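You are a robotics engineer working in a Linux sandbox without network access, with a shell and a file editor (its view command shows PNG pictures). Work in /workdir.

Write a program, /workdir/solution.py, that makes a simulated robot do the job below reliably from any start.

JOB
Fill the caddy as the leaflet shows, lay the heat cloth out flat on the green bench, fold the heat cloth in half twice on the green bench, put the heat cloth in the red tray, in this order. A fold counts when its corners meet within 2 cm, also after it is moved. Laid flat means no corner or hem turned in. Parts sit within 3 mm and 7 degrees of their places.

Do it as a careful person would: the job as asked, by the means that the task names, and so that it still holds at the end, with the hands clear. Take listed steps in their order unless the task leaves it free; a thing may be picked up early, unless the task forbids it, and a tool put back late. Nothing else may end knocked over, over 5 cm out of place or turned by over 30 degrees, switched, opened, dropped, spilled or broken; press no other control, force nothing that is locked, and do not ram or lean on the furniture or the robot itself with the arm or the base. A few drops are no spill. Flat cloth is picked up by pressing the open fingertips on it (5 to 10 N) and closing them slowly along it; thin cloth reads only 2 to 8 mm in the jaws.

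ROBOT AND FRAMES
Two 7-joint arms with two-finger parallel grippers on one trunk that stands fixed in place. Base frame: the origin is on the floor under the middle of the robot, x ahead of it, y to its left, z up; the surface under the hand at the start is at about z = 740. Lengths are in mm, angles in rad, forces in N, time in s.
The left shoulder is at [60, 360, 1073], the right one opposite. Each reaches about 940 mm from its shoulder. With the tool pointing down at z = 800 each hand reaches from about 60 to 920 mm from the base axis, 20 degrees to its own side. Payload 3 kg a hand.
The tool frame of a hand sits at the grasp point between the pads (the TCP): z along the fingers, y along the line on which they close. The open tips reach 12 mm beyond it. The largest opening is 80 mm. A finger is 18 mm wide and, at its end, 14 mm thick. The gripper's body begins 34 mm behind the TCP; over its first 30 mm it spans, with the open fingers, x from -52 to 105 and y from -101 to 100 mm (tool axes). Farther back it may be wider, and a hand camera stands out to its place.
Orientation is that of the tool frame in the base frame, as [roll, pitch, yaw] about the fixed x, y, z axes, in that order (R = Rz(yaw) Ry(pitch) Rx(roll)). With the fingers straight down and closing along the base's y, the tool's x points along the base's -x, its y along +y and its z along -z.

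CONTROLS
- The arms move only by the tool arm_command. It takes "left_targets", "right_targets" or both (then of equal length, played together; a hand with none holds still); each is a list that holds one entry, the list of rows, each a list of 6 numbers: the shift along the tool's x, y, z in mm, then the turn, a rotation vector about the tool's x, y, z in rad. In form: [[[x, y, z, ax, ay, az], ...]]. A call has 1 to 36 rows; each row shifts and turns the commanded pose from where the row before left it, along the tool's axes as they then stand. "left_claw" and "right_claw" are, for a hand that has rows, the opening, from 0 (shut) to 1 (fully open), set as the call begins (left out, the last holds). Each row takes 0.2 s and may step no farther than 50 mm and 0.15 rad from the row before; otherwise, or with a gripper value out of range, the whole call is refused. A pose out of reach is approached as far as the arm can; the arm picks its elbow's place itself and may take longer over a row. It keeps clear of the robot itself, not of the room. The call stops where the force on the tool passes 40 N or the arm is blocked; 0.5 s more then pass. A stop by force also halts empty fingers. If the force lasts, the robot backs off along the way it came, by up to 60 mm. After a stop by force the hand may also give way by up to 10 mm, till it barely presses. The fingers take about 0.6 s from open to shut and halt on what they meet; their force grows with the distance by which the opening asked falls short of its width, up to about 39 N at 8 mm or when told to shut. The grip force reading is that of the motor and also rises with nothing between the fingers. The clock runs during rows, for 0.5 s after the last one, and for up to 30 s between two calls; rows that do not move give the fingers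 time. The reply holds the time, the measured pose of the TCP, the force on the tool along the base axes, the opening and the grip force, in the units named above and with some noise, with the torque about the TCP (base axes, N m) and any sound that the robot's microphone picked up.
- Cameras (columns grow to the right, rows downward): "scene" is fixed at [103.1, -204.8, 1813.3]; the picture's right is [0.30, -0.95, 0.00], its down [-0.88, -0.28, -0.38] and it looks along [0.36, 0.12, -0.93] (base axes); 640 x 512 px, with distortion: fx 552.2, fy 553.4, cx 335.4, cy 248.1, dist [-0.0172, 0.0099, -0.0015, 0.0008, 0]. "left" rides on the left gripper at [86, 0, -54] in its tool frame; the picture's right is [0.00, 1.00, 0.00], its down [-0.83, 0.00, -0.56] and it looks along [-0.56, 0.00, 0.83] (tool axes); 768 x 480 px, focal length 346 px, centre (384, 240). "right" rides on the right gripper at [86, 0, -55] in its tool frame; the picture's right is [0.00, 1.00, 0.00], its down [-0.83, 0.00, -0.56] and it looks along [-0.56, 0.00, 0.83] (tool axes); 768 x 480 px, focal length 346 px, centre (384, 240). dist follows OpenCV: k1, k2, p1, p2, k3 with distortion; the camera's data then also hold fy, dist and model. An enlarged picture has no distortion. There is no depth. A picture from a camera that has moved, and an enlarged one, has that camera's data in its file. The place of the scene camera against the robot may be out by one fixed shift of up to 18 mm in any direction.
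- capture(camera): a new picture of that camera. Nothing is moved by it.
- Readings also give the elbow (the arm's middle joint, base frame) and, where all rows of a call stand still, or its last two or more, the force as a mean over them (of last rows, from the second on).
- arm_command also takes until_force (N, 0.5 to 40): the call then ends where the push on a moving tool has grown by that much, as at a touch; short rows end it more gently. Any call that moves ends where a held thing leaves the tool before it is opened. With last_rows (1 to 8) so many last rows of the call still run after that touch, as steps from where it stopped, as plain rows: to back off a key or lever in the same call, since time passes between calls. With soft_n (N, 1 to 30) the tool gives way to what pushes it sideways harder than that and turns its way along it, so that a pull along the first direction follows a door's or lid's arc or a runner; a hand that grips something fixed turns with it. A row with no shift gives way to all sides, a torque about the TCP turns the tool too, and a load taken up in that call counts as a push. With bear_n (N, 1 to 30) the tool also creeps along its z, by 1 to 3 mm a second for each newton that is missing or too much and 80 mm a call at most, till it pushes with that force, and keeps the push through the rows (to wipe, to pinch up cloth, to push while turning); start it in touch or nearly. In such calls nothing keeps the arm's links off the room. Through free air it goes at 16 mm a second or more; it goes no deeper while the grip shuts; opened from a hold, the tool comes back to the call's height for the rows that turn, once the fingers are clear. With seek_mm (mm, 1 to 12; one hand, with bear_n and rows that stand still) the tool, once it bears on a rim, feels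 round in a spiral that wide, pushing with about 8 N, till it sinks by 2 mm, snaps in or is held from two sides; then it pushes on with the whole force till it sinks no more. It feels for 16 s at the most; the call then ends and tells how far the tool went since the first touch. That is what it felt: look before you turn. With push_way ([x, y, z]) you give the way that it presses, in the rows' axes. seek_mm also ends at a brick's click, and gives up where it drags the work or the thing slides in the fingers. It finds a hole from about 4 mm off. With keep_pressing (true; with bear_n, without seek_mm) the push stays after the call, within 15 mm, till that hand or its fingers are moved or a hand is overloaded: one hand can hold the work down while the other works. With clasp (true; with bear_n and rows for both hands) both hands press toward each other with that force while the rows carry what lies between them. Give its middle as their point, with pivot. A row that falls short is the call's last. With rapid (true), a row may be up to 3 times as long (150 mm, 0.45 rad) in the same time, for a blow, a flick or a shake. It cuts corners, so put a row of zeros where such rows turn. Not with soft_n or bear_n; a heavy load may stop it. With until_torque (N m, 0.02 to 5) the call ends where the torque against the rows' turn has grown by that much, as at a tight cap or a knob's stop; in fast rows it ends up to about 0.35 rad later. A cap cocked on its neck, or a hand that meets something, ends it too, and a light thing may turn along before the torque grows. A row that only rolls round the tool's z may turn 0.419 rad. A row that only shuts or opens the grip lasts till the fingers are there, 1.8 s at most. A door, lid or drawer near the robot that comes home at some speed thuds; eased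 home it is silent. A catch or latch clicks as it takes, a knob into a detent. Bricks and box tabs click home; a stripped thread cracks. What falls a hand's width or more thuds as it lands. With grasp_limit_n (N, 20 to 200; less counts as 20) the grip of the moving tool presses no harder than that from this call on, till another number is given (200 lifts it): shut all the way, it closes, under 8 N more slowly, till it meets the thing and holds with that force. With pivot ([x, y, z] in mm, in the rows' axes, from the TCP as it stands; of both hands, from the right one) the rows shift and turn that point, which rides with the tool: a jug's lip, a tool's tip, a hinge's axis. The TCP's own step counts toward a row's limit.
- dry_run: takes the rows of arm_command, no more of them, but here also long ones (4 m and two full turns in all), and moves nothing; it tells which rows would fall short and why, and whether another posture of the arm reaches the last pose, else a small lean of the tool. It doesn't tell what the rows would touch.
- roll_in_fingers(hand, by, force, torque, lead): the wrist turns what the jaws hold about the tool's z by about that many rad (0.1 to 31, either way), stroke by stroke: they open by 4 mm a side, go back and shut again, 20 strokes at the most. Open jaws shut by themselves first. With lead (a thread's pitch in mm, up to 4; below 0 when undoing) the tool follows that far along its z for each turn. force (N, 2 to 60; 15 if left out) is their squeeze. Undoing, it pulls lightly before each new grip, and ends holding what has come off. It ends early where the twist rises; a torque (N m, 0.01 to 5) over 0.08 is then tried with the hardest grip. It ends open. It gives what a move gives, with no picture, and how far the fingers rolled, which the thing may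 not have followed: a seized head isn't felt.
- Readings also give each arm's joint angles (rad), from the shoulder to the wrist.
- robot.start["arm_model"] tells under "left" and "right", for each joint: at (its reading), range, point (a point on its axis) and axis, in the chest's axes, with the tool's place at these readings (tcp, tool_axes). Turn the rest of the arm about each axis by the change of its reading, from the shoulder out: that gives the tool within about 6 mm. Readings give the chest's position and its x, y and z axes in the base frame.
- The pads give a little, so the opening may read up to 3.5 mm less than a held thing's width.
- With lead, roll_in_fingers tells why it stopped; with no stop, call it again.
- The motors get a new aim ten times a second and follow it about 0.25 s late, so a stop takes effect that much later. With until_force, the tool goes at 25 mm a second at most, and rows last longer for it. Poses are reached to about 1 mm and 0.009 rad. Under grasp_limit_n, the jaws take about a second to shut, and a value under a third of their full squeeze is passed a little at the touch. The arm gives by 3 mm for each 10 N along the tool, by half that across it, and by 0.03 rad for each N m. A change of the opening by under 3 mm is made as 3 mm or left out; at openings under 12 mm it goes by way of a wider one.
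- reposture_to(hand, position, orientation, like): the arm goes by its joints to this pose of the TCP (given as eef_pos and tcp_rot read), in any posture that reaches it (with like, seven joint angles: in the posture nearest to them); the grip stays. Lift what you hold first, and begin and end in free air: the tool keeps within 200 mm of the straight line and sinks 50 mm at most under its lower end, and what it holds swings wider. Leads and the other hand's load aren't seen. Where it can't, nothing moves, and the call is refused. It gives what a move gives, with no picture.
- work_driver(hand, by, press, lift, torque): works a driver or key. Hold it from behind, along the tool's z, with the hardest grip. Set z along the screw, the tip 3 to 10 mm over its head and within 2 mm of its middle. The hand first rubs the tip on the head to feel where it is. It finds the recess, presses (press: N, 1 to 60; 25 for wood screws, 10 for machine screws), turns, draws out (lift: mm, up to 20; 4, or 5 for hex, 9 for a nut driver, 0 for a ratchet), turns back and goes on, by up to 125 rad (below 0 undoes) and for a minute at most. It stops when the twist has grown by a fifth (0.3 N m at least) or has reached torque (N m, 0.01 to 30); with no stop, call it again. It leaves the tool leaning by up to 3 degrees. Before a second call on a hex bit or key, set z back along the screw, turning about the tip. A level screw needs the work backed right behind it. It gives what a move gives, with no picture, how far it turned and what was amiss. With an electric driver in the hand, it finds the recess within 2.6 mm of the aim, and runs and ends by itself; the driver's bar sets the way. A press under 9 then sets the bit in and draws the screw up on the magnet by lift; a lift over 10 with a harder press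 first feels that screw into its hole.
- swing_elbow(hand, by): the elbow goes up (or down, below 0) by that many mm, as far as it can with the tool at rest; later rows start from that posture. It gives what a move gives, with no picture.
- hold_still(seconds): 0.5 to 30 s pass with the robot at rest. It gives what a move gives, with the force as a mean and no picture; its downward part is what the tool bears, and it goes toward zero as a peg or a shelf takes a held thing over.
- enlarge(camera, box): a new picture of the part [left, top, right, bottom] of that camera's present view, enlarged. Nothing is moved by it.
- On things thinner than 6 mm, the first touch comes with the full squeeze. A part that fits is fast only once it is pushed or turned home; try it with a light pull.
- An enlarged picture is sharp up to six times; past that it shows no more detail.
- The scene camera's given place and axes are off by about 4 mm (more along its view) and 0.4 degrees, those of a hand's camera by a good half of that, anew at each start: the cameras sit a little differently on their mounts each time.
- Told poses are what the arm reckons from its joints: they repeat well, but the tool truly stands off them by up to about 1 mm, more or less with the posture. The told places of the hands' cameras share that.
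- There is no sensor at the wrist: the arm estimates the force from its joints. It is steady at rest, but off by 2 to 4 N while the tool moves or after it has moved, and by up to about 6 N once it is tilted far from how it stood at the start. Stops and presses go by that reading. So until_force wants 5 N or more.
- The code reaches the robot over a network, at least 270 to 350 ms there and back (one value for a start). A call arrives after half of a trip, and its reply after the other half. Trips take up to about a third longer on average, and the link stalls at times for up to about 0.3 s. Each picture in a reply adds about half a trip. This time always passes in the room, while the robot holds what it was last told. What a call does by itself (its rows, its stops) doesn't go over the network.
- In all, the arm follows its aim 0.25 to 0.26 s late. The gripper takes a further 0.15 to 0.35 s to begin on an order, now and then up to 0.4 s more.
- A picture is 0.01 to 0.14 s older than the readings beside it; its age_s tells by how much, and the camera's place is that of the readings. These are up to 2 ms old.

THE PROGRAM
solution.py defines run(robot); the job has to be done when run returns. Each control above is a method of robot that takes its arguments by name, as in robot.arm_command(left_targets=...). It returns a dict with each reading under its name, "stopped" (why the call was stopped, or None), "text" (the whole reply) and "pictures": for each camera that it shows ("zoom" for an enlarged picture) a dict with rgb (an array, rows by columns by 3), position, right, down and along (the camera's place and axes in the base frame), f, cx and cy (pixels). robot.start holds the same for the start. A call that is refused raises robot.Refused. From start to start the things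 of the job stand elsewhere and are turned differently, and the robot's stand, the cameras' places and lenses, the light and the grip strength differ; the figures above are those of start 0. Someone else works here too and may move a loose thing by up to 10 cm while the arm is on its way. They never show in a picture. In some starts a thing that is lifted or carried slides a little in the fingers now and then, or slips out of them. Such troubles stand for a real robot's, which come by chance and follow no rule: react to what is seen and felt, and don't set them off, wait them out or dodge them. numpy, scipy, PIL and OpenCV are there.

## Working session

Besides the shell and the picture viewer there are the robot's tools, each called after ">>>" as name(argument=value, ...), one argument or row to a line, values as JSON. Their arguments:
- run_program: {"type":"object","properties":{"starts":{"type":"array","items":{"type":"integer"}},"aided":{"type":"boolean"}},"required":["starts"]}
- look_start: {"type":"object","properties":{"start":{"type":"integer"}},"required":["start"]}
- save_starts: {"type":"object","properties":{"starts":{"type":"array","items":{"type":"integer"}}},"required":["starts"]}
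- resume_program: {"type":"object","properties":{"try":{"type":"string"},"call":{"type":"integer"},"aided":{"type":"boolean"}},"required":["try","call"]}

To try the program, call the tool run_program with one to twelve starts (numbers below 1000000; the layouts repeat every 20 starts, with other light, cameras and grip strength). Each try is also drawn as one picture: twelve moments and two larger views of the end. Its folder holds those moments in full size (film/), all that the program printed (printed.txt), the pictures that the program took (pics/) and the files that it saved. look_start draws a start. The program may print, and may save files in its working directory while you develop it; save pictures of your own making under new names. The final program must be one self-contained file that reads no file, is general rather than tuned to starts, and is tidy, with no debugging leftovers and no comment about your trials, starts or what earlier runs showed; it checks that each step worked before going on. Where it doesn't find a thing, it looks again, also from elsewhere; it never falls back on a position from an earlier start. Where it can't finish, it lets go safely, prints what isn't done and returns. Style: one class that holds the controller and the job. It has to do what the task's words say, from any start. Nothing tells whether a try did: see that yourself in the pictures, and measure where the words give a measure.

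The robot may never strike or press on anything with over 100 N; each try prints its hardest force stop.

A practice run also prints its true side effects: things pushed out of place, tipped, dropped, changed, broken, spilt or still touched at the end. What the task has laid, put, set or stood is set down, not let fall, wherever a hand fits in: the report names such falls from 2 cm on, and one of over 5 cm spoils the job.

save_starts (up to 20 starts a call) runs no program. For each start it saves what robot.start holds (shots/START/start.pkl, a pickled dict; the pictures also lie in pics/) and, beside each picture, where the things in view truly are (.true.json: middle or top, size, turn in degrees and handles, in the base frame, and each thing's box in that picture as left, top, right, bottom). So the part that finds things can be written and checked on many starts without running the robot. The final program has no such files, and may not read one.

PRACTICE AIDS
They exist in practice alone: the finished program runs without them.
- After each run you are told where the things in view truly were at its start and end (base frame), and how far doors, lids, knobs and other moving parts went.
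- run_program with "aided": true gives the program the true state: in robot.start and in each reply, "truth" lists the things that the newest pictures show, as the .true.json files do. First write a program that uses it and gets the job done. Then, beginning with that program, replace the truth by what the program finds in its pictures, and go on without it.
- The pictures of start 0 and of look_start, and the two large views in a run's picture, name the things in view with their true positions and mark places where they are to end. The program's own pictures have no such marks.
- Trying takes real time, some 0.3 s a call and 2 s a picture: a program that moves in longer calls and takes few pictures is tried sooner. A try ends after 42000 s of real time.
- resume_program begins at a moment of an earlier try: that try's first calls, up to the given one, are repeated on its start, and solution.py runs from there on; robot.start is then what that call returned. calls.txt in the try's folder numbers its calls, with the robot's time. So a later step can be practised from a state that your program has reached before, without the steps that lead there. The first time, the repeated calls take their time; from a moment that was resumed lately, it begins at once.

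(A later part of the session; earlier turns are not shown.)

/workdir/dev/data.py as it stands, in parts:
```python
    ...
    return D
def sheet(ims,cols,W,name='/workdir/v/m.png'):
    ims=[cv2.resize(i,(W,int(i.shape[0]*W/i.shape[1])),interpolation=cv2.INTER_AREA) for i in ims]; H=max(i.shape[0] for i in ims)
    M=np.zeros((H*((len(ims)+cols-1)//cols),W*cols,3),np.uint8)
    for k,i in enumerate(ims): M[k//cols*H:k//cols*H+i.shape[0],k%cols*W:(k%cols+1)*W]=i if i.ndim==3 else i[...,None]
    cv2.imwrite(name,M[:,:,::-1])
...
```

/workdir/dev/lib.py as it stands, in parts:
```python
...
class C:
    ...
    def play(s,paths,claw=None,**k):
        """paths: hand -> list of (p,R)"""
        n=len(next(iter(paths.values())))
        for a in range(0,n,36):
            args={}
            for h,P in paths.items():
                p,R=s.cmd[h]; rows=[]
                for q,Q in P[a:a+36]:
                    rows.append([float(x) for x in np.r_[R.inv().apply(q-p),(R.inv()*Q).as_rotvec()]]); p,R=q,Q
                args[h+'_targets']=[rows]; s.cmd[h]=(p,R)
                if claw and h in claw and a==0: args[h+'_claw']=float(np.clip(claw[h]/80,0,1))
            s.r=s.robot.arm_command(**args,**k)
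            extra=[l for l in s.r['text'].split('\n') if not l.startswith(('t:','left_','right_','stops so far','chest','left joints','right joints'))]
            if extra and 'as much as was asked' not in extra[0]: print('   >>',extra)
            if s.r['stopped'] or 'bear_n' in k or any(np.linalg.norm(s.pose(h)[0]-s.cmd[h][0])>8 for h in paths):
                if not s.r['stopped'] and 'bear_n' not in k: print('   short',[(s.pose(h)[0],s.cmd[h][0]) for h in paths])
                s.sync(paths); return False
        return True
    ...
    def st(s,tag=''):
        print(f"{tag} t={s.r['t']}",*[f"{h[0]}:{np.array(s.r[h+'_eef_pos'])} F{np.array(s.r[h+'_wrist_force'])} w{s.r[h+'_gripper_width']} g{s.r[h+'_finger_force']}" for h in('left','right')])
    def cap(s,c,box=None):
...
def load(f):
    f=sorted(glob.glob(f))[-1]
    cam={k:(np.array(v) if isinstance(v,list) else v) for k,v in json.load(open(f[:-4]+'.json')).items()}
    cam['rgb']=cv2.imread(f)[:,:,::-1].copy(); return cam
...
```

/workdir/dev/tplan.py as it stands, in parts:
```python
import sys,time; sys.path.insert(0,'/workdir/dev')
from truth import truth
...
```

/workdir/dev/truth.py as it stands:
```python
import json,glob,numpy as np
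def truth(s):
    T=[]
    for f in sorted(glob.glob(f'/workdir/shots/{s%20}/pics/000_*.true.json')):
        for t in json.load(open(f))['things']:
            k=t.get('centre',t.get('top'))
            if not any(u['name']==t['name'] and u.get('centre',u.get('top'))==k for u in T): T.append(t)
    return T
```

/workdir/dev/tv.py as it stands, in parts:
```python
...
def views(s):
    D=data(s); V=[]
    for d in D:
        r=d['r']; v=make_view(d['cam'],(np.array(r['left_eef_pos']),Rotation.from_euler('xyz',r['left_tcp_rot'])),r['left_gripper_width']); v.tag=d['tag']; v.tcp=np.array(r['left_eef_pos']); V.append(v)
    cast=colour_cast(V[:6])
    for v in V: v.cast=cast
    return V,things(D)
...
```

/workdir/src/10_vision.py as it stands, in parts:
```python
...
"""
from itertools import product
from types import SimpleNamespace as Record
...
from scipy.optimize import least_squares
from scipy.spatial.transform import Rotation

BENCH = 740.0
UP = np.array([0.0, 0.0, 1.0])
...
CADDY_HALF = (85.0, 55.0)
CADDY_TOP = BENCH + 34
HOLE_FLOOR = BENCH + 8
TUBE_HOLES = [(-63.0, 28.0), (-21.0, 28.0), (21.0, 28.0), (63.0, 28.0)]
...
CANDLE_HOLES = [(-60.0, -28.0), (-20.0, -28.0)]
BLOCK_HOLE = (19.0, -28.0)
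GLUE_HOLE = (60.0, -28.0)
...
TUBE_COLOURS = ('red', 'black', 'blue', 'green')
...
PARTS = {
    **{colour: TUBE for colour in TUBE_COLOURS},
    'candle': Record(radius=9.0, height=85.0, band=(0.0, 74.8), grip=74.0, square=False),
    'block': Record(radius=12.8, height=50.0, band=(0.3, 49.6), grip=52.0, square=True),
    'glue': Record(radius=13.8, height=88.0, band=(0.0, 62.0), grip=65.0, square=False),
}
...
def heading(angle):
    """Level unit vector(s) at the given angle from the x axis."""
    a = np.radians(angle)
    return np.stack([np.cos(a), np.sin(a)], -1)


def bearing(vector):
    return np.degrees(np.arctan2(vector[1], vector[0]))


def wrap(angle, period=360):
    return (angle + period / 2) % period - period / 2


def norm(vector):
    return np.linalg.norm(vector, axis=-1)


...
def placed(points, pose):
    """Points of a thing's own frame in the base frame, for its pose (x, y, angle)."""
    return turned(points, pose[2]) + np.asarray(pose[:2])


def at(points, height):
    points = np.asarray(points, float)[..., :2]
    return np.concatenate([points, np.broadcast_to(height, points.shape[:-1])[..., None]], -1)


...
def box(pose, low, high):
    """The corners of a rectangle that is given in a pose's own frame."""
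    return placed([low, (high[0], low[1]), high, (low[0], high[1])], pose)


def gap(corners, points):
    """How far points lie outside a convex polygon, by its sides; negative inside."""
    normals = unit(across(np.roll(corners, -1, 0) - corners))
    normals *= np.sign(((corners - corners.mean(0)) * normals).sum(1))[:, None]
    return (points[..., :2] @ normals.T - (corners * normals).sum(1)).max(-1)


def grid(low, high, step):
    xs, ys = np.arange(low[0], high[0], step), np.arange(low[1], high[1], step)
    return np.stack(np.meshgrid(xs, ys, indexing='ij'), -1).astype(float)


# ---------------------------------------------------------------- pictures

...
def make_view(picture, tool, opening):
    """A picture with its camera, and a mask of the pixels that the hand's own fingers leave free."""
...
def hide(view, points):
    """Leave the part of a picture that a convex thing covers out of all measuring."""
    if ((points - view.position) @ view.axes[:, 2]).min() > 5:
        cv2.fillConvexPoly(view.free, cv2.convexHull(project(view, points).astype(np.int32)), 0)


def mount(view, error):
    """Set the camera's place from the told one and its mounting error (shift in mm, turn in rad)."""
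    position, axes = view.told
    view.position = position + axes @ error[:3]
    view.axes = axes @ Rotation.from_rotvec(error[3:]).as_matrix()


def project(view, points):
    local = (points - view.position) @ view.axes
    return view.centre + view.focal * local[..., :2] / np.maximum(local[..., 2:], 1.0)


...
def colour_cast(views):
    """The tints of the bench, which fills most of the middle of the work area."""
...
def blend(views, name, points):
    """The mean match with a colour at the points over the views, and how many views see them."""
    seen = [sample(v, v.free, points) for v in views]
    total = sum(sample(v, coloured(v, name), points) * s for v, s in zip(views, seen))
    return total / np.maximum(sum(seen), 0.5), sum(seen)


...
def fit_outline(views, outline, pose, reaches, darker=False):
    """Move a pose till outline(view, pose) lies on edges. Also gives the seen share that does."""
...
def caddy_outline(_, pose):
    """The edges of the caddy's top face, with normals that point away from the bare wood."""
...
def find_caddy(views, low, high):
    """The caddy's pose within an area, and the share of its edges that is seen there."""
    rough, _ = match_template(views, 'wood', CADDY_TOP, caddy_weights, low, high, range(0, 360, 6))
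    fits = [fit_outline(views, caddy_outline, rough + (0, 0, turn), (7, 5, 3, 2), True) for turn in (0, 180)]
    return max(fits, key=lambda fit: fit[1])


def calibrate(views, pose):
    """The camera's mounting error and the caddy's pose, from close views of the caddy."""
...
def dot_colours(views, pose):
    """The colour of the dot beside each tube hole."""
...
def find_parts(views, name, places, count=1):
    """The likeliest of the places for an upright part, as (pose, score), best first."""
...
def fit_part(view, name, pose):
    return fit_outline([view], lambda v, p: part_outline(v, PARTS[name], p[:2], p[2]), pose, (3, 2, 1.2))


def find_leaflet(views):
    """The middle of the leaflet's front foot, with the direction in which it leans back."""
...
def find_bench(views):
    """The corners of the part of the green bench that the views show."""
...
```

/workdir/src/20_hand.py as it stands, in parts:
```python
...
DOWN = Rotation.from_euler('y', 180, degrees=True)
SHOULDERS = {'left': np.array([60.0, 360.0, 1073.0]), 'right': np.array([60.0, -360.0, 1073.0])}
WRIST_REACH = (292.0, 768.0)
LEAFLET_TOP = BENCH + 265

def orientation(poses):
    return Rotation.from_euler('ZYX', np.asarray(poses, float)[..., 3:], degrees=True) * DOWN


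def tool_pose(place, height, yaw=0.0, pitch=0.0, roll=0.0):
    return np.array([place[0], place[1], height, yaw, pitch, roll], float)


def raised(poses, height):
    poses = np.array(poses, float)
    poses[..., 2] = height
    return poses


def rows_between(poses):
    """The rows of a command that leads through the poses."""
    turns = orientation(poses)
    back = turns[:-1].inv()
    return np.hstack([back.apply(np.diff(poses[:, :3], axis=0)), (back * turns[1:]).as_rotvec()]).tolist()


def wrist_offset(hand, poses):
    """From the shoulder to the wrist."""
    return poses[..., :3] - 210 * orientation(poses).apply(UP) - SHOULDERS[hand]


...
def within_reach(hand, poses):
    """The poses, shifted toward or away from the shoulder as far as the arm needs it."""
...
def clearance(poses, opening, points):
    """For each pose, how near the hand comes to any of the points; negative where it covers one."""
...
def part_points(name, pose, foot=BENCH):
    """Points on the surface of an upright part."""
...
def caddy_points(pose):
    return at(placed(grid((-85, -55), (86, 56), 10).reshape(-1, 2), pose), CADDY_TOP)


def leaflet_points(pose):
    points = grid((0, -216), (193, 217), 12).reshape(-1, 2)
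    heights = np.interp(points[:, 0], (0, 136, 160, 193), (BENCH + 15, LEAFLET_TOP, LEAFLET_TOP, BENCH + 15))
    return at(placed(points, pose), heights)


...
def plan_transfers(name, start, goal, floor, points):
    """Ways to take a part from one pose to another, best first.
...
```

```bash
cd /workdir && cat > src/40_control.py <<'E'


class Unfinished(Exception):
    """A step of the job could not be done."""


class Job:
    """The controller of both arms, and the job that it does with them."""

    def __init__(self, robot):
        self.robot = robot
        self.readings = robot.hold_still(seconds=0.5)
        self.cameras = {hand: self.camera_on(hand) for hand in SHOULDERS}
        self.bench = self.leaflet = self.tray = self.caddy = self.bare = None
        self.loose = []    # parts that stand on the bench
        self.seated = []   # parts that stand in the caddy

    # ------------------------------------------------------------ moving

    def pose(self, hand):
        """The tool's pose, with its yaw counted on through the turns that the wrist has made."""
        turn = Rotation.from_euler('xyz', self.readings[hand + '_tcp_rot']) * DOWN.inv()
        pose = np.r_[self.readings[hand + '_eef_pos'], turn.as_euler('ZYX', degrees=True)]
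        twist = np.degrees(self.readings[hand + '_joint angles'][6]) * (1 if hand == 'left' else -1)
        rough = bearing(wrist_offset(hand, pose)) + twist
        pose[3] = rough + wrap(pose[3] - rough)
        return pose

    def width(self, hand):
        return self.readings[hand + '_gripper_width']

    def force(self, hand):
        return np.array(self.readings[hand + '_wrist_force'])

    def steps(self, paths, step):
        """The hands' common way through their paths, as poses by row and hand."""
        corners = np.stack([np.vstack([self.pose(hand), path]) for hand, path in paths.items()], 1)
        poses = [corners[0]]
        for start, end in zip(corners, corners[1:]):
            turn = (orientation(start).inv() * orientation(start + (end - start) / 100)).magnitude() * 100
            count = max(norm(end[:, :3] - start[:, :3]).max() / step, turn.max() / 0.14, 0.5)
            poses.extend(np.linspace(start, end, int(np.ceil(count)) + 1)[1:])
        return np.array(poses)

    def move(self, paths, step=48.0, opening=None, rest=0, **options):
        """Lead each hand through its pose or list of poses. False if stopped or left short."""
        poses = self.steps(paths, step)
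        poses = np.concatenate([poses] + [poses[-1:]] * rest)
        for first in range(0, len(poses) - 1, 36):
            command = dict(options)
            for index, hand in enumerate(paths):
                command[hand + '_targets'] = [rows_between(poses[first:first + 37, index])]
                if opening is not None:
                    command[hand + '_claw'] = opening / 80
            self.readings = self.robot.arm_command(**command)
            goals = poses[first:first + 37][-1]
            missed = max(norm(self.pose(hand)[:3] - goal[:3]) for hand, goal in zip(paths, goals))
            if self.readings['stopped'] or missed > 12:
                return False
        return True

    def grip(self, hands, opening, rows=1, **options):
        """Set the opening of hands that stand still."""
        for hand in hands:
            options.update({hand + '_targets': [[[0.0] * 6] * rows], hand + '_claw': opening / 80})
        self.readings = self.robot.arm_command(**options)

    def can_follow(self, paths):
        """Whether the arms can go along these paths from where they are."""
        poses = self.steps(paths, 48.0)
        poses = poses[np.unique(np.linspace(0, len(poses) - 1, 37).astype(int))]
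        rows = {hand + '_targets': [rows_between(poses[:, index])] for index, hand in enumerate(paths)}
        try:
            return bool(self.robot.dry_run(**rows).get('every row is in reach'))
        except self.robot.Refused:
            return False

    def way(self, hand, start, goal, height):
        """Poses that lead up to a height at least, across within reach, and down to a goal."""
        ends = raised([start, goal], 0)
        ends[:, 2] = np.maximum([start[2], goal[2]], height)
        count = 2 + int(max(norm(ends[1, :3] - ends[0, :3]) / 44, np.abs(ends[1, 3:] - ends[0, 3:]).sum() / 7.8))
        level = within_reach(hand, np.linspace(*ends, count))
        if self.leaflet is not None and height < LEAFLET_TOP + 40:
            if clearance(level, 60, leaflet_points(self.leaflet)).min() < 15:
                return self.way(hand, start, goal, height + 30)
        return np.vstack([level, goal])

    def travel(self, hand, goal, height, opening=None):
        """Go to a pose over the top of things, and come to rest there."""
        return self.move({hand: self.way(hand, self.pose(hand), goal, height)}, opening=opening, rest=1)

    def reach(self, hand, goal, height, opening=None):
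        """Travel with an empty hand; where the arm jams, give it its usual posture and try again."""
        if not self.travel(hand, goal, height, opening):
            self.reset_posture(hand)
            if not self.travel(hand, goal, height, opening):
                raise Unfinished(f'the {hand} hand cannot get to {np.round(goal[:3])}')

    def reset_posture(self, hand):
        self.move({hand: within_reach(hand, raised([self.pose(hand)], max(self.pose(hand)[2], 1090)))})
        home = tool_pose(SHOULDERS[hand] + (400, 0, 0), 1120)
        with suppress(self.robot.Refused):
            self.readings = self.robot.reposture_to(
                hand=hand, position=home[:3].tolist(), orientation=orientation(home).as_euler('xyz').tolist(),
                like=[0.1, 0.0, 0.1, 2.2, 0.0, 1.0, 0.2])

    # ------------------------------------------------------------ looking

    def tool(self, hand):
        return self.pose(hand)[:3], orientation(self.pose(hand))

    def camera_on(self, hand):
        """How a hand's camera sits on its tool."""
        view = make_view(self.robot.capture(camera=hand)['pictures'][hand], self.tool(hand), self.width(hand))
        tcp, turn = self.tool(hand)
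        return Record(offset=turn.inv().apply(view.position - tcp), axes=turn.inv().as_matrix() @ view.axes,
                      focal=view.focal, centre=view.centre, size=np.array(view.rgb.shape[1::-1]),
                      error=np.zeros(6), cast=None)

    def look(self, hand, target=None, half=0.0):
        """A view of a hand's camera: all of it, or enlarged to a half width around a target."""
        camera, (tcp, turn) = self.cameras[hand], self.tool(hand)
        if target is None:
            picture = self.robot.capture(camera=hand)['pictures'][hand]
        else:
            local = (turn.inv().apply(target - tcp) - camera.offset) @ camera.axes
            size = np.minimum(camera.size * half * camera.focal / local[2] / camera.size[1], camera.size / 2)
            middle = np.clip(camera.centre + camera.focal * local[:2] / local[2], size, camera.size - size)
            frame = np.r_[middle - size, middle + size].round().astype(int).tolist()
            picture = self.robot.enlarge(camera=hand, box=frame)['pictures']['zoom']
        view = make_view(picture, (tcp, turn), self.width(hand))
        view.cast = camera.cast
        mount(view, camera.error)
        return view

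    def look_from(self, hand, place, height, pitch=34.0, yaw=0.0):
        """A whole view with the camera at a place; a pitch of 34 makes it look straight down."""
        pose = tool_pose(place, height, yaw, pitch)
        pose[:3] -= orientation(pose).apply(self.cameras[hand].offset)
        self.reach(hand, pose, 1060, opening=80)
        return self.look(hand)

    def obstacles(self, but=None):
        """Points on all that stands on the bench."""
        return np.vstack([caddy_points(self.caddy), leaflet_points(self.leaflet)]
                         + [part_points(part.name, part.pose) for part in self.loose if part is not but]
                         + [part_points(part.name, self.hole_pose(part.hole), HOLE_FLOOR) for part in self.seated])
E
cat > src/50_caddy.py <<'E'

    # ------------------------------------------------------------ filling the caddy

    def survey(self, shift=0.0):
        """Views of the whole work area, with the bench, the leaflet and the caddy found in them."""
        self.reach('right', tool_pose((400, -450), 1100), 1060)
        views = [self.look_from('left', (x - shift / 2, y + shift), 1230, pitch) for x, y, pitch in (
            (450, -20, 34), (450, 250, 34), (450, 520, 34), (570, 540, 15), (570, 300, 15), (570, 60, 15))]
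        self.cameras['left'].cast = colour_cast(views)
        for view in views:
            view.cast = self.cameras['left'].cast
        self.bench = find_bench(views)
        self.leaflet, _ = find_leaflet(views)
        self.caddy, _ = find_caddy(views, (220, -250), (900, 720))
        cells = grid((200, -300), (900, 700), 10).reshape(-1, 2)
        self.covered = cells[blend(views, 'bench', at(cells, BENCH))[0] < 0.3]
        return views

    def calibrate_camera(self):
        """Use the caddy as a target, to learn how the left camera truly sits on its mount."""
        views = []
        for yaw, height in ((0, 1040), (0, 930), (-90, 930), (-180, 930)):
            self.reach('left', tool_pose(self.caddy[:2] - heading(yaw) * 25, height, yaw), 930, opening=80)
            views.append(self.look('left', at(self.caddy, CADDY_TOP), 90))
        error, pose, misfit = calibrate(views, self.caddy)
        if misfit < 0.25:
            self.cameras['left'].error, self.caddy = error, pose
        return dot_colours(views, pose) if misfit < 0.25 else None

    def find_loose(self, views, names):
        """Find the named parts on the bench."""
        cells = grid((200, -400), (900, 720), 2.5).reshape(-1, 2)
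        cells = cells[(gap(self.bench, cells) < 0) & (gap(box(self.leaflet, (0, -210), (193, 210)), cells) > 8)
                      & (gap(box(self.caddy, np.negative(CADDY_HALF), CADDY_HALF), cells) > 8)]
        for view in views:
            mount(view, self.cameras['left'].error)
        self.loose = [Record(name=name, pose=pose) for name in dict.fromkeys(names)
                      for pose, score in find_parts(views, name, cells, names.count(name)) if score > 0.35]

    def hole_pose(self, hole):
        return np.append(placed(hole, self.caddy), self.caddy[2])

    def fill_caddy(self):
        """Tubes by the dots at their holes, then the candles, the block and the glue."""
        for shift in (0, 50, -50):
            views = self.survey(shift)
            colours = self.calibrate_camera()
            if colours:
                break
        else:
            raise Unfinished('the caddy was not found')
        places = dict(zip(colours, TUBE_HOLES))
        waiting = [Record(name=name, hole=hole) for name, hole in zip(
            TUBE_COLOURS + ('candle', 'candle', 'block', 'glue'),
            [places[colour] for colour in TUBE_COLOURS] + CANDLE_HOLES + [BLOCK_HOLE, GLUE_HOLE])]
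        self.find_loose(views, [slot.name for slot in waiting])
        while waiting:
            for attempt in range(6):
                if self.seat_part(waiting[0]):
                    break
                self.find_loose(self.survey(40 * (attempt % 3 - 1)), [slot.name for slot in waiting])
            else:
                raise Unfinished(f'the {waiting[0].name} part could not be put in the caddy')
            self.seated.append(waiting.pop(0))

    def seat_part(self, slot):
        """Take a part to its hole, by way of a free spot on the bench if one grip will not do."""
        parts = [part for part in self.loose if part.name == slot.name]
        if not parts:
            return False
        part = max(parts, key=lambda part: clearance(tool_pose(part.pose, 810), 30, self.obstacles(part))[0])
        plan = self.plan_transfer(part, self.hole_pose(slot.hole), HOLE_FLOOR)
        if plan is None:
            spot = self.free_spot()
            plan = self.plan_transfer(part, spot, BENCH)
            foot = plan and self.pick_part(part, plan)
            if foot is None or not self.stand_part(part, foot, plan.place, spot):
                return False
            plan = self.plan_transfer(part, self.hole_pose(slot.hole), HOLE_FLOOR)
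        foot = plan and self.pick_part(part, plan)
        return foot is not None and self.insert_part(part, foot, plan, slot.hole)

    def free_spot(self):
        """A pose on the bench, in easy reach and clear of everything, turned as the caddy is."""
        cells = grid((250, -200), (750, 700), 20).reshape(-1, 2)
        cells = cells[(gap(self.bench, cells) < -50) & (np.abs(norm(cells - SHOULDERS['left'][:2]) - 470) < 110)]
        room = KDTree(np.vstack([self.obstacles()[:, :2], self.covered])).query(cells)[0]
        return np.append(cells[(np.minimum(room, 130) - 0.05 * norm(cells - self.caddy[:2])).argmax()], self.caddy[2])

    def plan_transfer(self, part, goal, floor):
        """The best way to take a part to a goal that the arm can follow, or None."""
        height = CARRY + PARTS[part.name].grip
        for plan in plan_transfers(part.name, part.pose, goal, floor, self.obstacles(part))[:8]:
            path = np.vstack([self.way('left', self.pose('left'), plan.pick, 930),
                              self.way('left', plan.pick, plan.place, height)])
            if self.can_follow({'left': path}):
                return plan
        return None

    def pick_part(self, part, plan):
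        """Look closely, grip and lift. Gives the place of the part's foot in the tool's frame."""
        kind = PARTS[part.name]
        self.reach('left', raised(plan.pick, max(895, BENCH + kind.height + 65)), 930, opening=2 * kind.radius + 14)
        view = self.look('left', at(part.pose, BENCH + kind.height / 2), 70)
        found = find_parts([view], part.name, grid(part.pose[:2] - 10, part.pose[:2] + 10.5, 1).reshape(-1, 2))
        if not found or found[0][1] < 0.25:
            return None
        pose, _ = fit_part(view, part.name, found[0][0])
        turn = wrap(pose[2] - plan.pick[3], 90) if kind.square else 0
        grip = tool_pose(pose[:2] + heading(plan.pick[3] + turn) * plan.shift, plan.pick[2],
                         plan.pick[3] + turn, plan.pick[4])
        if not self.move({'left': [raised(grip, self.pose('left')[2] - 20), grip]}, step=25, rest=1):
            return None
        self.grip(['left'], 0)
        if abs(self.width('left') - 2 * kind.radius + 0.5) > 3:
            self.grip(['left'], 2 * kind.radius + 14)
            return None
        tcp, turn = self.tool('left')
        self.loose.remove(part)
        return turn.inv().apply(at(pose, BENCH) - tcp) * (1, 0, 1)

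    def foot_over(self, foot, place, height, pose):
        """The pose, shifted so that the foot of the held part is at a place and height."""
        return np.r_[at(place, height) - orientation(pose).apply(foot), pose[3:]]

    def foot_height(self, foot):
        tcp, turn = self.tool('left')
        return (tcp + turn.apply(foot))[2]

    def holds(self, part):
        return abs(self.width('left') - 2 * PARTS[part.name].radius + 0.5) < 3

    def let_go(self, part):
        self.grip(['left'], self.width('left') + 5)
        self.move({'left': raised(self.pose('left'), max(930, self.pose('left')[2]))}, step=30)

    def stand_part(self, part, foot, pose, spot):
        """Stand the held part on the bench."""
        self.travel('left', self.foot_over(foot, spot, BENCH + 25, pose), CARRY + PARTS[part.name].grip)
        if not self.holds(part):
            return False
        self.move({'left': self.foot_over(foot, spot, BENCH - 8, pose)}, step=5, until_force=6)
        self.let_go(part)
        self.loose.append(part)
        part.pose = spot
        return True

    def refit_caddy(self, part, foot):
        """Measure the caddy again, with a part in the hand; look around if it has been moved."""
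        for half in (100, 300):
            view = self.look('left', at(self.caddy, CADDY_TOP), half)
            tcp, turn = self.tool('left')
            held = tcp + turn.apply(foot)
            hide(view, held + [(x, y, z) for x, y, z in product((-17, 17), (-17, 17), (-8, PARTS[part.name].height))])
            if half > 100:
                self.caddy, _ = find_caddy([view], self.caddy[:2] - 220, self.caddy[:2] + 220)
            for slot in self.seated:
                hide(view, part_points(slot.name, self.hole_pose(slot.hole), HOLE_FLOOR))
            pose, share = fit_outline([view], caddy_outline, self.caddy, (5, 3, 2, 1.2), True)
            self.note('caddy', pose - self.caddy, share)
            if half == 100 and share > 0.5:
                self.caddy = pose
                return True
        return False

    def insert_part(self, part, foot, plan, hole):
        """Carry the held part over its hole, aim, and lower it till it stands in it."""
        height = CARRY + PARTS[part.name].grip
        turn = self.caddy[2]
        for _ in range(3):
            pose = plan.place + (0, 0, 0, wrap(self.caddy[2] - turn), 0, 0)
            self.travel('left', self.foot_over(foot, self.hole_pose(hole), CARRY, pose), height)
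            if not self.holds(part):
                return False
            before = self.caddy
            if self.refit_caddy(part, foot) and norm(self.caddy[:2] - before[:2]) < 10:
                break
        else:
            return self.stand_part(part, foot, pose, self.free_spot()) and False
        pose = plan.place + (0, 0, 0, wrap(self.caddy[2] - turn), 0, 0)
        place = self.hole_pose(hole)
        self.move({'left': self.foot_over(foot, place, CADDY_TOP + 14, pose)}, step=30, rest=1)
        self.move({'left': self.foot_over(foot, place, CADDY_TOP + 5, pose)}, step=5, rest=1)
        self.note('aim', self.pose('left') - self.foot_over(foot, place, CADDY_TOP + 5, pose))
        depth = HOLE_FLOOR + (plan.drop or -4)
        for attempt in range(3):
            place = place if attempt == 0 else self.tool('left')[0] + self.tool('left')[1].apply(foot)
            self.move({'left': self.foot_over(foot, place, depth, pose)}, step=5, until_force=6)
            self.note('depth', self.foot_height(foot), self.force('left'))
            if self.foot_height(foot) < CADDY_TOP - 11:
                self.let_go(part)
                return True
            if attempt < 2:
                down = orientation(pose).inv().apply(-UP).tolist()
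                self.grip(['left'], 0, rows=3, bear_n=8, seek_mm=3 + 2 * attempt, push_way=down)
        return self.stand_part(part, foot, pose, self.free_spot()) and False
E
sed -i 's/^from itertools import product/from contextlib import suppress\nfrom itertools import product/; s/^from scipy.spatial.transform import Rotation/from scipy.spatial import KDTree\nfrom scipy.spatial.transform import Rotation/' src/10_vision.py
sed -i 's/^LEAFLET_TOP = BENCH + 265/LEAFLET_TOP = BENCH + 265\nCARRY = HOLE_FLOOR + TUBE.height + 23  # height at which the foot of a part clears all others/' src/20_hand.py
cat > dev/hooks.py <<'E'


# ---- dev hooks (not in the final file)
import os, pickle, time, traceback
np.set_printoptions(precision=2, suppress=True, linewidth=200)
def _note(self, *a): print(f"[{self.readings['t']:.0f}]", *[np.round(x, 2) if isinstance(x, (float, np.floating)) else x for x in a], flush=True)
Job.note = _note
def _trace(name, show=lambda s, r, a: ''):
    f = getattr(Job, name)
    def g(self, *a, **k):
        r = f(self, *a, **k); t = show(self, r, a)
        if t is not None: self.note(name, t)
        return r
    setattr(Job, name, g)
def _odd(s, r, a):
    extra = [l for l in s.readings['text'].split('\n') if not l.startswith(('t:', 'left_', 'right_', 'stops so far', 'chest', 'left joints', 'right joints'))]
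    if r is False and 'as much as was asked' not in str(extra): return (extra, [(h, s.pose(h).round(), np.atleast_2d(a[0][h])[-1].round()) for h in a[0]])
_trace('move', _odd)
_trace('can_follow', lambda s, r, a: None if r else 'no')
_trace('reset_posture')
_look = Job.look
def _keep(self, hand, *a, **k):
    v = _look(self, hand, *a, **k); self.nv = getattr(self, 'nv', 0) + 1
    os.makedirs('views', exist_ok=True)
    pickle.dump(dict(png=cv2.imencode('.png', v.rgb.astype(np.uint8))[1], hand=hand, told=v.told, focal=v.focal, centre=v.centre, cast=v.cast, err=self.cameras[hand].error,
                     pose=self.pose(hand), poses={h: self.pose(h) for h in SHOULDERS}, width=self.width(hand), t=self.readings['t'], truth=getattr(self.robot, 'last_truth', None),
                     known={k: getattr(self, k, None) for k in ('caddy', 'leaflet', 'bench', 'tray')}), open(f'views/{self.nv:03d}.pkl', 'wb'))
    return v
Job.look = _keep
class Spy:
    def __init__(s, robot): s.r = robot; s.last_truth = None; s.Refused = robot.Refused; s.start = robot.start
    def __getattr__(s, n):
        f = getattr(s.r, n)
        def g(**k):
            r = f(**k)
            if n in ('capture', 'enlarge') and r.get('truth') is not None: s.last_truth = r['truth']
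            return r
        return g
E
cat > dev/run_caddy.py <<'E'
_trace('plan_transfer', lambda s, r, a: f"{a[0].name} {a[0].pose} " + (f"pick {r.pick[3:5]} place {r.place[3]:.0f} s{r.shift} d{r.drop} room {np.array(r.room)}" if r else 'NONE'))
_trace('pick_part', lambda s, r, a: f"{r} w{s.width('left')}")
_trace('insert_part', lambda s, r, a: None if r else 'FAILED')
_trace('survey'); _trace('calibrate_camera', lambda s, r, a: (r, s.cameras['left'].error, s.caddy)); _trace('find_loose', lambda s, r, a: [(p.name, p.pose.round()) for p in s.loose])
def run(robot):
    job = Job(Spy(robot))
    try:
        job.fill_caddy()
        job.look_from('left', job.caddy[:2] - (60, 0), 1080); job.look('left', at(job.caddy, 800), 110)
    except Unfinished as e: print('UNFINISHED', e)
    job.note('end')
E
cat > build.sh <<'E'
#!/bin/bash
# build.sh [dev-run-file]
cd /workdir
if [ -n "$1" ]; then cat src/*.py dev/hooks.py dev/$1.py > solution.py; else cat src/*.py src/final/run.py > solution.py; fi
python -m py_compile solution.py && wc -l solution.py
E
chmod +x build.sh && ./build.sh run_caddy
```

```text
930 solution.py
```

>>> run_program(
  starts=[0,3],
)

```text
start 0: the program ran to its end; ended at 259 s after 186 calls; force stops 0; side effects: none; picture: runs/029_start0/film.png
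truly, at the start (base frame, mm): wooden caddy middle [434.0, 250.0, 757.0], turned 25.0 degrees; green stringer tube middle [587.0, 342.0, 797.0], turned -82.0 degrees; red stringer tube middle [608.0, 216.0, 797.0], turned -75.0 degrees; blue stringer tube middle [428.0, 53.0, 797.0], turned -102.0 degrees; black stringer tube middle [591.0, 126.0, 797.0], turned -124.0 degrees; short candle middle [283.0, 350.0, 779.0], turned -97.0 degrees; short candle middle [257.0, 141.0, 779.0], turned -62.0 degrees; candle block middle [532.0, 37.0, 765.0], turned -132.0 degrees; glue bottle middle [347.0, -111.0, 784.0], turned 85.0 degrees; heat cloth middle [491.0, -115.0, 759.0], its own corners [[451.0, -11.0, 741.0], [424.0, -156.0, 753.0], [492.0, -268.0, 753.0], [606.0, -71.0, 741.0]], 37% lying open; green bench top [570.0, -107.0, 740.0], turned 90.0 degrees; kit tray top [440.0, -485.0, 744.0], turned -90.0 degrees; red tray middle [440.0, -485.0, 755.0], turned -90.0 degrees; leaflet middle [771.0, 85.0, 873.0], turned -80.0 degrees
truly, at the end (base frame, mm): wooden caddy middle [434.0, 250.0, 757.0], turned 25.0 degrees; green stringer tube middle [587.0, 342.0, 797.0], turned -82.0 degrees; red stringer tube middle [608.0, 216.0, 797.0], turned -75.0 degrees; blue stringer tube middle [428.0, 53.0, 797.0], turned -102.0 degrees; black stringer tube middle [591.0, 126.0, 797.0], turned -124.0 degrees; short candle middle [283.0, 350.0, 779.0], turned -97.0 degrees; short candle middle [257.0, 141.0, 779.0], turned -62.0 degrees; candle block middle [532.0, 37.0, 765.0], turned -132.0 degrees; glue bottle middle [347.0, -111.0, 784.0], turned 85.0 degrees; heat cloth middle [491.0, -115.0, 759.0], its own corners [[451.0, -11.0, 741.0], [424.0, -156.0, 753.0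], [492.0, -268.0, 753.0], [606.0, -71.0, 741.0]], 37% lying open; green bench top [570.0, -107.0, 740.0], turned 90.0 degrees; kit tray top [440.0, -485.0, 744.0], turned -90.0 degrees; red tray middle [440.0, -485.0, 755.0], turned -90.0 degrees; leaflet middle [771.0, 85.0, 873.0], turned -80.0 degrees
[610., 218.,   0.])), ('black', array([595., 122.,   0.])), ('blue', array([430.,  52.,   0.])), ('green', array([588., 342.,   0.])), ('candle', array([282., 350.,   0.])), ('candle', array([258., 140.,   0.])), ('block', array([532.,  35.,  50.])), ('glue', array([ 350., -110.,    0.]))]
[151] can_follow no
[151] can_follow no
[151] can_follow no
[151] can_follow no
[151] can_follow no
[151] can_follow no
[151] can_follow no
[151] plan_transfer red [610.  217.5   0. ] NONE
[151] can_follow no
[151] can_follow no
[151] can_follow no
[151] can_follow no
[151] can_follow no
[151] can_follow no
[151] can_follow no
[151] plan_transfer red [610.  217.5   0. ] NONE
[187] survey 
[187] find_loose [('red', array([608., 215.,   0.])), ('black', array([595., 122.,   0.])), ('blue', array([430.,  52.,   0.])), ('green', array([588., 342.,   0.])), ('candle', array([282., 350.,   0.])), ('candle', array([258., 140.,   0.])), ('block', array([532.,  35.,  50.])), ('glue', array([ 350., -112.,    0.]))]
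[187] can_follow no
[187] can_follow no
[187] can_follow no
[187] can_follow no
[187] can_follow no
[187] can_follow no
[187] can_follow no
[187] plan_transfer red [607.5 215.    0. ] NONE
[187] can_follow no
[187] can_follow no
[187] can_follow no
[187] can_follow no
[187] can_follow no
[187] can_follow no
[187] can_follow no
[187] plan_transfer red [607.5 215.    0. ] NONE
[222] survey 
[222] find_loose [('red', array([610., 218.,   0.])), ('black', array([595., 122.,   0.])), ('blue', array([430.,  52.,   0.])), ('green', array([588., 342.,   0.])), ('candle', array([282., 350.,   0.])), ('candle', array([258., 140.,   0.])), ('block', array([532.,  35.,  50.])), ('glue', array([ 350., -112.,    0.]))]
[222] can_follow no
[222] can_follow no
[222] can_follow no
[222] can_follow no
[222] can_follow no
[222] can_follow no
[222] can_follow no
[222] plan_transfer red [610.  217.5   0. ] NONE
[222] can_follow no
[222] can_follow no
[222] can_follow no
[222] can_follow no
[222] can_follow no
[222] can_follow no
[222] can_follow no
[222] plan_transfer red [610.  217.5   0. ] NONE
[258] survey 
[258] find_loose [('red', array([610., 218.,   0.])), ('black', array([595., 125.,   0.])), ('blue', array([430.,  52.,   0.])), ('green', array([588., 342.,   0.])), ('candle', array([282., 348.,   0.])), ('candle', array([255., 138.,   0.])), ('block', array([532.,  35.,  50.])), ('glue', array([ 350., -110.,    0.]))]
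UNFINISHED the red part could not be put in the caddy
[258] end

start 3: the program ran to its end; ended at 256 s after 186 calls; force stops 0; side effects: none; picture: runs/029_start3/film.png
truly, at the start (base frame, mm): wooden caddy middle [455.0, 296.0, 757.0], turned -107.0 degrees; green stringer tube middle [437.0, 440.0, 797.0], turned -109.0 degrees; red stringer tube middle [579.0, 364.0, 797.0], turned -104.0 degrees; blue stringer tube middle [564.0, 216.0, 797.0], turned -107.0 degrees; black stringer tube middle [669.0, 171.0, 797.0], turned -62.0 degrees; short candle middle [345.0, 414.0, 779.0], turned -54.0 degrees; short candle middle [426.0, 501.0, 779.0], turned -60.0 degrees; candle block middle [261.0, 315.0, 765.0], turned -32.0 degrees; glue bottle middle [310.0, 159.0, 784.0], turned 168.0 degrees; heat cloth middle [496.0, 13.0, 762.0], its own corners [[455.0, 98.0, 749.0], [431.0, -33.0, 743.0], [518.0, -133.0, 741.0], [519.0, 81.0, 741.0]], 29% lying open; green bench top [570.0, 43.0, 740.0], turned 90.0 degrees; kit tray top [440.0, -335.0, 744.0], turned -90.0 degrees; leaflet middle [713.0, 423.0, 873.0], turned -91.0 degrees; red tray middle [440.0, -335.0, 755.0], turned -90.0 degrees
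truly, at the end (base frame, mm): wooden caddy middle [455.0, 296.0, 757.0], turned -107.0 degrees; green stringer tube middle [437.0, 440.0, 797.0], turned -109.0 degrees; red stringer tube middle [579.0, 364.0, 797.0], turned -104.0 degrees; blue stringer tube middle [564.0, 216.0, 797.0], turned -107.0 degrees; black stringer tube middle [669.0, 171.0, 797.0], turned -62.0 degrees; short candle middle [345.0, 414.0, 779.0], turned -54.0 degrees; short candle middle [426.0, 501.0, 779.0], turned -60.0 degrees; candle block middle [261.0, 315.0, 765.0], turned -32.0 degrees; glue bottle middle [310.0, 159.0, 784.0], turned 168.0 degrees; heat cloth middle [496.0, 13.0, 762.0], its own corners [[455.0, 98.0, 749.0], [431.0, -33.0, 743.0], [518.0, -133.0, 741.0], [519.0, 81.0, 741.0]], 29% lying open; green bench top [570.0, 43.0, 740.0], turned 90.0 degrees; kit tray top [440.0, -335.0, 744.0], turned -90.0 degrees; red tray middle [440.0, -335.0, 755.0], turned -90.0 degrees
nd_loose [('red', array([578., 368.,   0.])), ('black', array([835., 310.,   0.])), ('blue', array([568., 220.,   0.])), ('green', array([435., 445.,   0.])), ('candle', array([345., 418.,   0.])), ('candle', array([425., 502.,   0.])), ('block', array([430.,  12.,  60.])), ('glue', array([315., 162.,   0.]))]
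[149] can_follow no
[149] can_follow no
[149] can_follow no
[149] can_follow no
[149] can_follow no
[149] can_follow no
[149] can_follow no
[149] plan_transfer red [577.5 367.5   0. ] NONE
[149] can_follow no
[149] can_follow no
[149] can_follow no
[149] can_follow no
[149] can_follow no
[149] can_follow no
[149] can_follow no
[149] plan_transfer red [577.5 367.5   0. ] NONE
[186] survey 
[186] find_loose [('red', array([580., 365.,   0.])), ('black', array([672., 172.,   0.])), ('blue', array([565., 220.,   0.])), ('green', array([435., 442.,   0.])), ('candle', array([422., 505.,   0.])), ('candle', array([342., 415.,   0.])), ('block', array([422.,  55.,  30.])), ('glue', array([320., 162.,   0.]))]
[186] can_follow no
[186] can_follow no
[186] can_follow no
[186] can_follow no
[186] can_follow no
[186] can_follow no
[186] can_follow no
[186] plan_transfer red [580. 365.   0.] NONE
[186] can_follow no
[186] can_follow no
[186] can_follow no
[186] can_follow no
[186] can_follow no
[186] can_follow no
[186] can_follow no
[186] plan_transfer red [580. 365.   0.] NONE
[220] survey 
[220] find_loose [('red', array([575., 365.,   0.])), ('black', array([672., 178.,   0.])), ('blue', array([568., 222.,   0.])), ('green', array([435., 442.,   0.])), ('candle', array([342., 415.,   0.])), ('candle', array([455., -22.,   0.])), ('block', array([432.,  58.,  10.])), ('glue', array([315., 158.,   0.]))]
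[220] can_follow no
[220] can_follow no
[220] can_follow no
[220] can_follow no
[220] can_follow no
[220] can_follow no
[220] can_follow no
[220] plan_transfer red [575. 365.   0.] NONE
[220] can_follow no
[220] can_follow no
[220] can_follow no
[220] can_follow no
[220] can_follow no
[220] can_follow no
[220] can_follow no
[220] plan_transfer red [575. 365.   0.] NONE
[255] survey 
[255] find_loose [('red', array([578., 368.,   0.])), ('black', array([252., -38.,   0.])), ('blue', array([568., 220.,   0.])), ('green', array([435., 445.,   0.])), ('candle', array([342., 418.,   0.])), ('candle', array([628., 232.,   0.])), ('block', array([422.,  62.,  60.])), ('glue', array([315., 162.,   0.]))]
UNFINISHED the red part could not be put in the caddy
[255] end
```

```bash
cd /workdir && grep -rh "every row" runs/*/printed.txt | head -3 | cut -c1-600; grep -n "dry_run" runs/029_start0/calls.txt | head -2 | cut -c1-400; head -8 runs/029_start3/printed.txt; grep find_loose runs/029_start3/printed.txt | sed 's/array//g'; ls runs/029_start3 runs/029_start3/views | head -70 | tr '\n' ' '
```

```text
dict_keys(['stopped', 'text', 'every row is in reach', 'truth', 'pictures'])
130 -90 0 every row is in reach
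130 -90 10 every row is in reach
25:25 49.8 s dry_run
26:26 50.2 s dry_run
[24] survey 
[40] calibrate_camera (['red', 'black', 'blue', 'green'], array([-5.64,  0.36, -0.86,  0.  ,  0.02, -0.03]), array([455.58, 294.92, 254.57]))
[40] find_loose [('red', array([578., 368.,   0.])), ('black', array([672., 178.,   0.])), ('blue', array([568., 218.,   0.])), ('green', array([435., 442.,   0.])), ('candle', array([342., 415.,   0.])), ('candle', array([475.,  -8.,   0.])), ('block', array([430.,  12.,  40.])), ('glue', array([320., 165.,   0.]))]
[40] can_follow no
[40] can_follow no
[40] can_follow no
[40] can_follow no
[40] can_follow no
[40] find_loose [('red', ([578., 368.,   0.])), ('black', ([672., 178.,   0.])), ('blue', ([568., 218.,   0.])), ('green', ([435., 442.,   0.])), ('candle', ([342., 415.,   0.])), ('candle', ([475.,  -8.,   0.])), ('block', ([430.,  12.,  40.])), ('glue', ([320., 165.,   0.]))]
[79] find_loose [('red', ([580., 365.,   0.])), ('black', ([672., 172.,   0.])), ('blue', ([565., 220.,   0.])), ('green', ([435., 442.,   0.])), ('candle', ([422., 505.,   0.])), ('candle', ([342., 415.,   0.])), ('block', ([430.,  10.,  40.])), ('glue', ([320., 162.,   0.]))]
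[113] find_loose [('red', ([578., 368.,   0.])), ('black', ([672., 178.,   0.])), ('blue', ([568., 222.,   0.])), ('green', ([435., 442.,   0.])), ('candle', ([342., 415.,   0.])), ('candle', ([422., 502.,   0.])), ('block', ([430.,  12.,  40.])), ('glue', ([315., 158.,   0.]))]
[149] find_loose [('red', ([578., 368.,   0.])), ('black', ([835., 310.,   0.])), ('blue', ([568., 220.,   0.])), ('green', ([435., 445.,   0.])), ('candle', ([345., 418.,   0.])), ('candle', ([425., 502.,   0.])), ('block', ([430.,  12.,  60.])), ('glue', ([315., 162.,   0.]))]
[186] find_loose [('red', ([580., 365.,   0.])), ('black', ([672., 172.,   0.])), ('blue', ([565., 220.,   0.])), ('green', ([435., 442.,   0.])), ('candle', ([422., 505.,   0.])), ('candle', ([342., 415.,   0.])), ('block', ([422.,  55.,  30.])), ('glue', ([320., 162.,   0.]))]
[220] find_loose [('red', ([575., 365.,   0.])), ('black', ([672., 178.,   0.])), ('blue', ([568., 222.,   0.])), ('green', ([435., 442.,   0.])), ('candle', ([342., 415.,   0.])), ('candle', ([455., -22.,   0.])), ('block', ([432.,  58.,  10.])), ('glue', ([315., 158.,   0.]))]
[255] find_loose [('red', ([578., 368.,   0.])), ('black', ([252., -38.,   0.])), ('blue', ([568., 220.,   0.])), ('green', ([435., 445.,   0.])), ('candle', ([342., 418.,   0.])), ('candle', ([628., 232.,   0.])), ('block', ([422.,  62.,  60.])), ('glue', ([315., 162.,   0.]))]
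runs/029_start3: calls.txt film film.png pics printed.txt solution.py views  runs/029_start3/views: 001.pkl 002.pkl 003.pkl 004.pkl 005.pkl 006.pkl 007.pkl 008.pkl 009.pkl 010.pkl 011.pkl 012.pkl 013.pkl 014.pkl 015.pkl 016.pkl 017.pkl 018.pkl 019.pkl 020.pkl 021.pkl 022.pkl 023.pkl 024.pkl 025.pkl 026.pkl 027.pkl 028.pkl 029.pkl 030.pkl 031.pkl 032.pkl 033.pkl 034.pkl 035.pkl 036.pkl 037.pkl 038.pkl 039.pkl 040.pkl 041.pkl 042.pkl 043.pkl 044.pkl 045.pkl 046.pkl 
```

```bash
cd /workdir && cat > dev/V.py <<'E'
import sys,glob,pickle,time,os
sys.path.insert(0,'/workdir/dev')
for _f in sorted(glob.glob('/workdir/src/[123]*.py')): exec(open(_f).read())
np.set_printoptions(precision=2,suppress=True,linewidth=200)
def rundir(r): return sorted(glob.glob(f'/workdir/runs/{r}'))[-1] if glob.glob(f'/workdir/runs/{r}') else sorted(glob.glob(f'/workdir/runs/{r}*'))[-1]
def vload(r,n):
    d=pickle.load(open(f'{rundir(r)}/views/{n:03d}.pkl','rb')); p,A=d['told']
    v=make_view(dict(rgb=cv2.imdecode(d['png'],1),position=p,right=A[:,0],down=A[:,1],along=A[:,2],f=d['focal'],cx=d['centre'][0]+.5,cy=d['centre'][1]+.5),(d['pose'][:3],orientation(d['pose'])),d['width'])
    v.cast=d['cast']; mount(v,d['err']); v.d=d; v.n=n; return v
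def nviews(r): return len(glob.glob(f'{rundir(r)}/views/*.pkl'))
def sheet(ims,cols,W,name='/workdir/v/m.png'):
    ims=[cv2.resize(np.clip(i,0,255).astype(np.uint8),(W,int(i.shape[0]*W/i.shape[1])),interpolation=cv2.INTER_AREA) for i in ims]; H=max(i.shape[0] for i in ims)
    M=np.zeros((H*((len(ims)+cols-1)//cols),W*cols,3),np.uint8)
    for k,i in enumerate(ims): M[k//cols*H:k//cols*H+i.shape[0],k%cols*W:(k%cols+1)*W]=i if i.ndim==3 else i[...,None]
    cv2.imwrite(name,M[:,:,::-1])
def dots(im,px,col=(255,255,0),r=1):
    for p in np.reshape(px,(-1,2)): cv2.circle(im,(int(round(p[0])),int(round(p[1]))),r,col,-1)
    return im
def label(im,t,s=0.9):
    im=np.ascontiguousarray(np.clip(im,0,255).astype(np.uint8)); cv2.putText(im,str(t),(5,int(28*s)),0,s,(255,255,0),2); return im
if __name__=='__main__':
    r=sys.argv[1]; ns=eval(f'list(range(1,{nviews(r)}+1))[{sys.argv[2]}]') if ':' in sys.argv[2] else [int(a) for a in sys.argv[2:]]
    V=[vload(r,n) for n in ns]; sheet([label(v.rgb,f"{v.n} t{v.d['t']:.0f}") for v in V],int(os.environ.get('C',3)),int(os.environ.get('W',480)))
E
python - <<'E'
exec(open('/workdir/dev/V.py').read().split("if __name__")[0])
V=[vload('029_start3',n) for n in range(1,11)]
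pose,q=find_caddy(V[:6] if V[0].cast is not None else [setattr(v,'cast',V[7].cast) or v for v in V[:6]],(220,-250),(900,720)); print(pose,q)
for v in V[6:]: print(v.d['pose'],v.focal,v.centre,fit_outline([v],caddy_outline,pose,(8,5,3,2),True))
print(calibrate(V[6:],pose))
sheet([dots(v.rgb.copy(),project(v,caddy_outline(v,pose)[0])) for v in V[4:]],3,500)
E
grep calibrate_camera runs/029_start0/printed.txt
```

```text
[455.22 297.62 252.78] 0.682214527097501
[ 430.3   297.4  1040.5    -0.21    0.29    0.21] 877.2 [384.8 474. ] (array([455.73, 297.3 , 252.77]), 1.0)
[430.5  297.9  930.8    0.32  -0.11  -0.21] 631.6 [381.7 313.4] (array([455.48, 297.19, 252.77]), 1.0)
[455.8  322.   929.   -90.1    0.     0.09] 628.3 [384.4 310.3] (array([457.98, 295.02, 252.8 ]), 0.9966216216216216)
[ 479.7   297.6   930.1  -179.89    0.17   -0.21] 631.6 [381.7 311.6] (array([455.39, 292.54, 252.77]), 1.0)
(array([-5.64,  0.36, -0.86,  0.  ,  0.02, -0.03]), array([455.58, 294.92, 254.57]), 0.07795023247682431)
[40] calibrate_camera (['red', 'black', 'blue', 'green'], array([-0.41,  1.63,  2.28,  0.  , -0.  , -0.  ]), array([435.97, 248.99,  25.65]))
```

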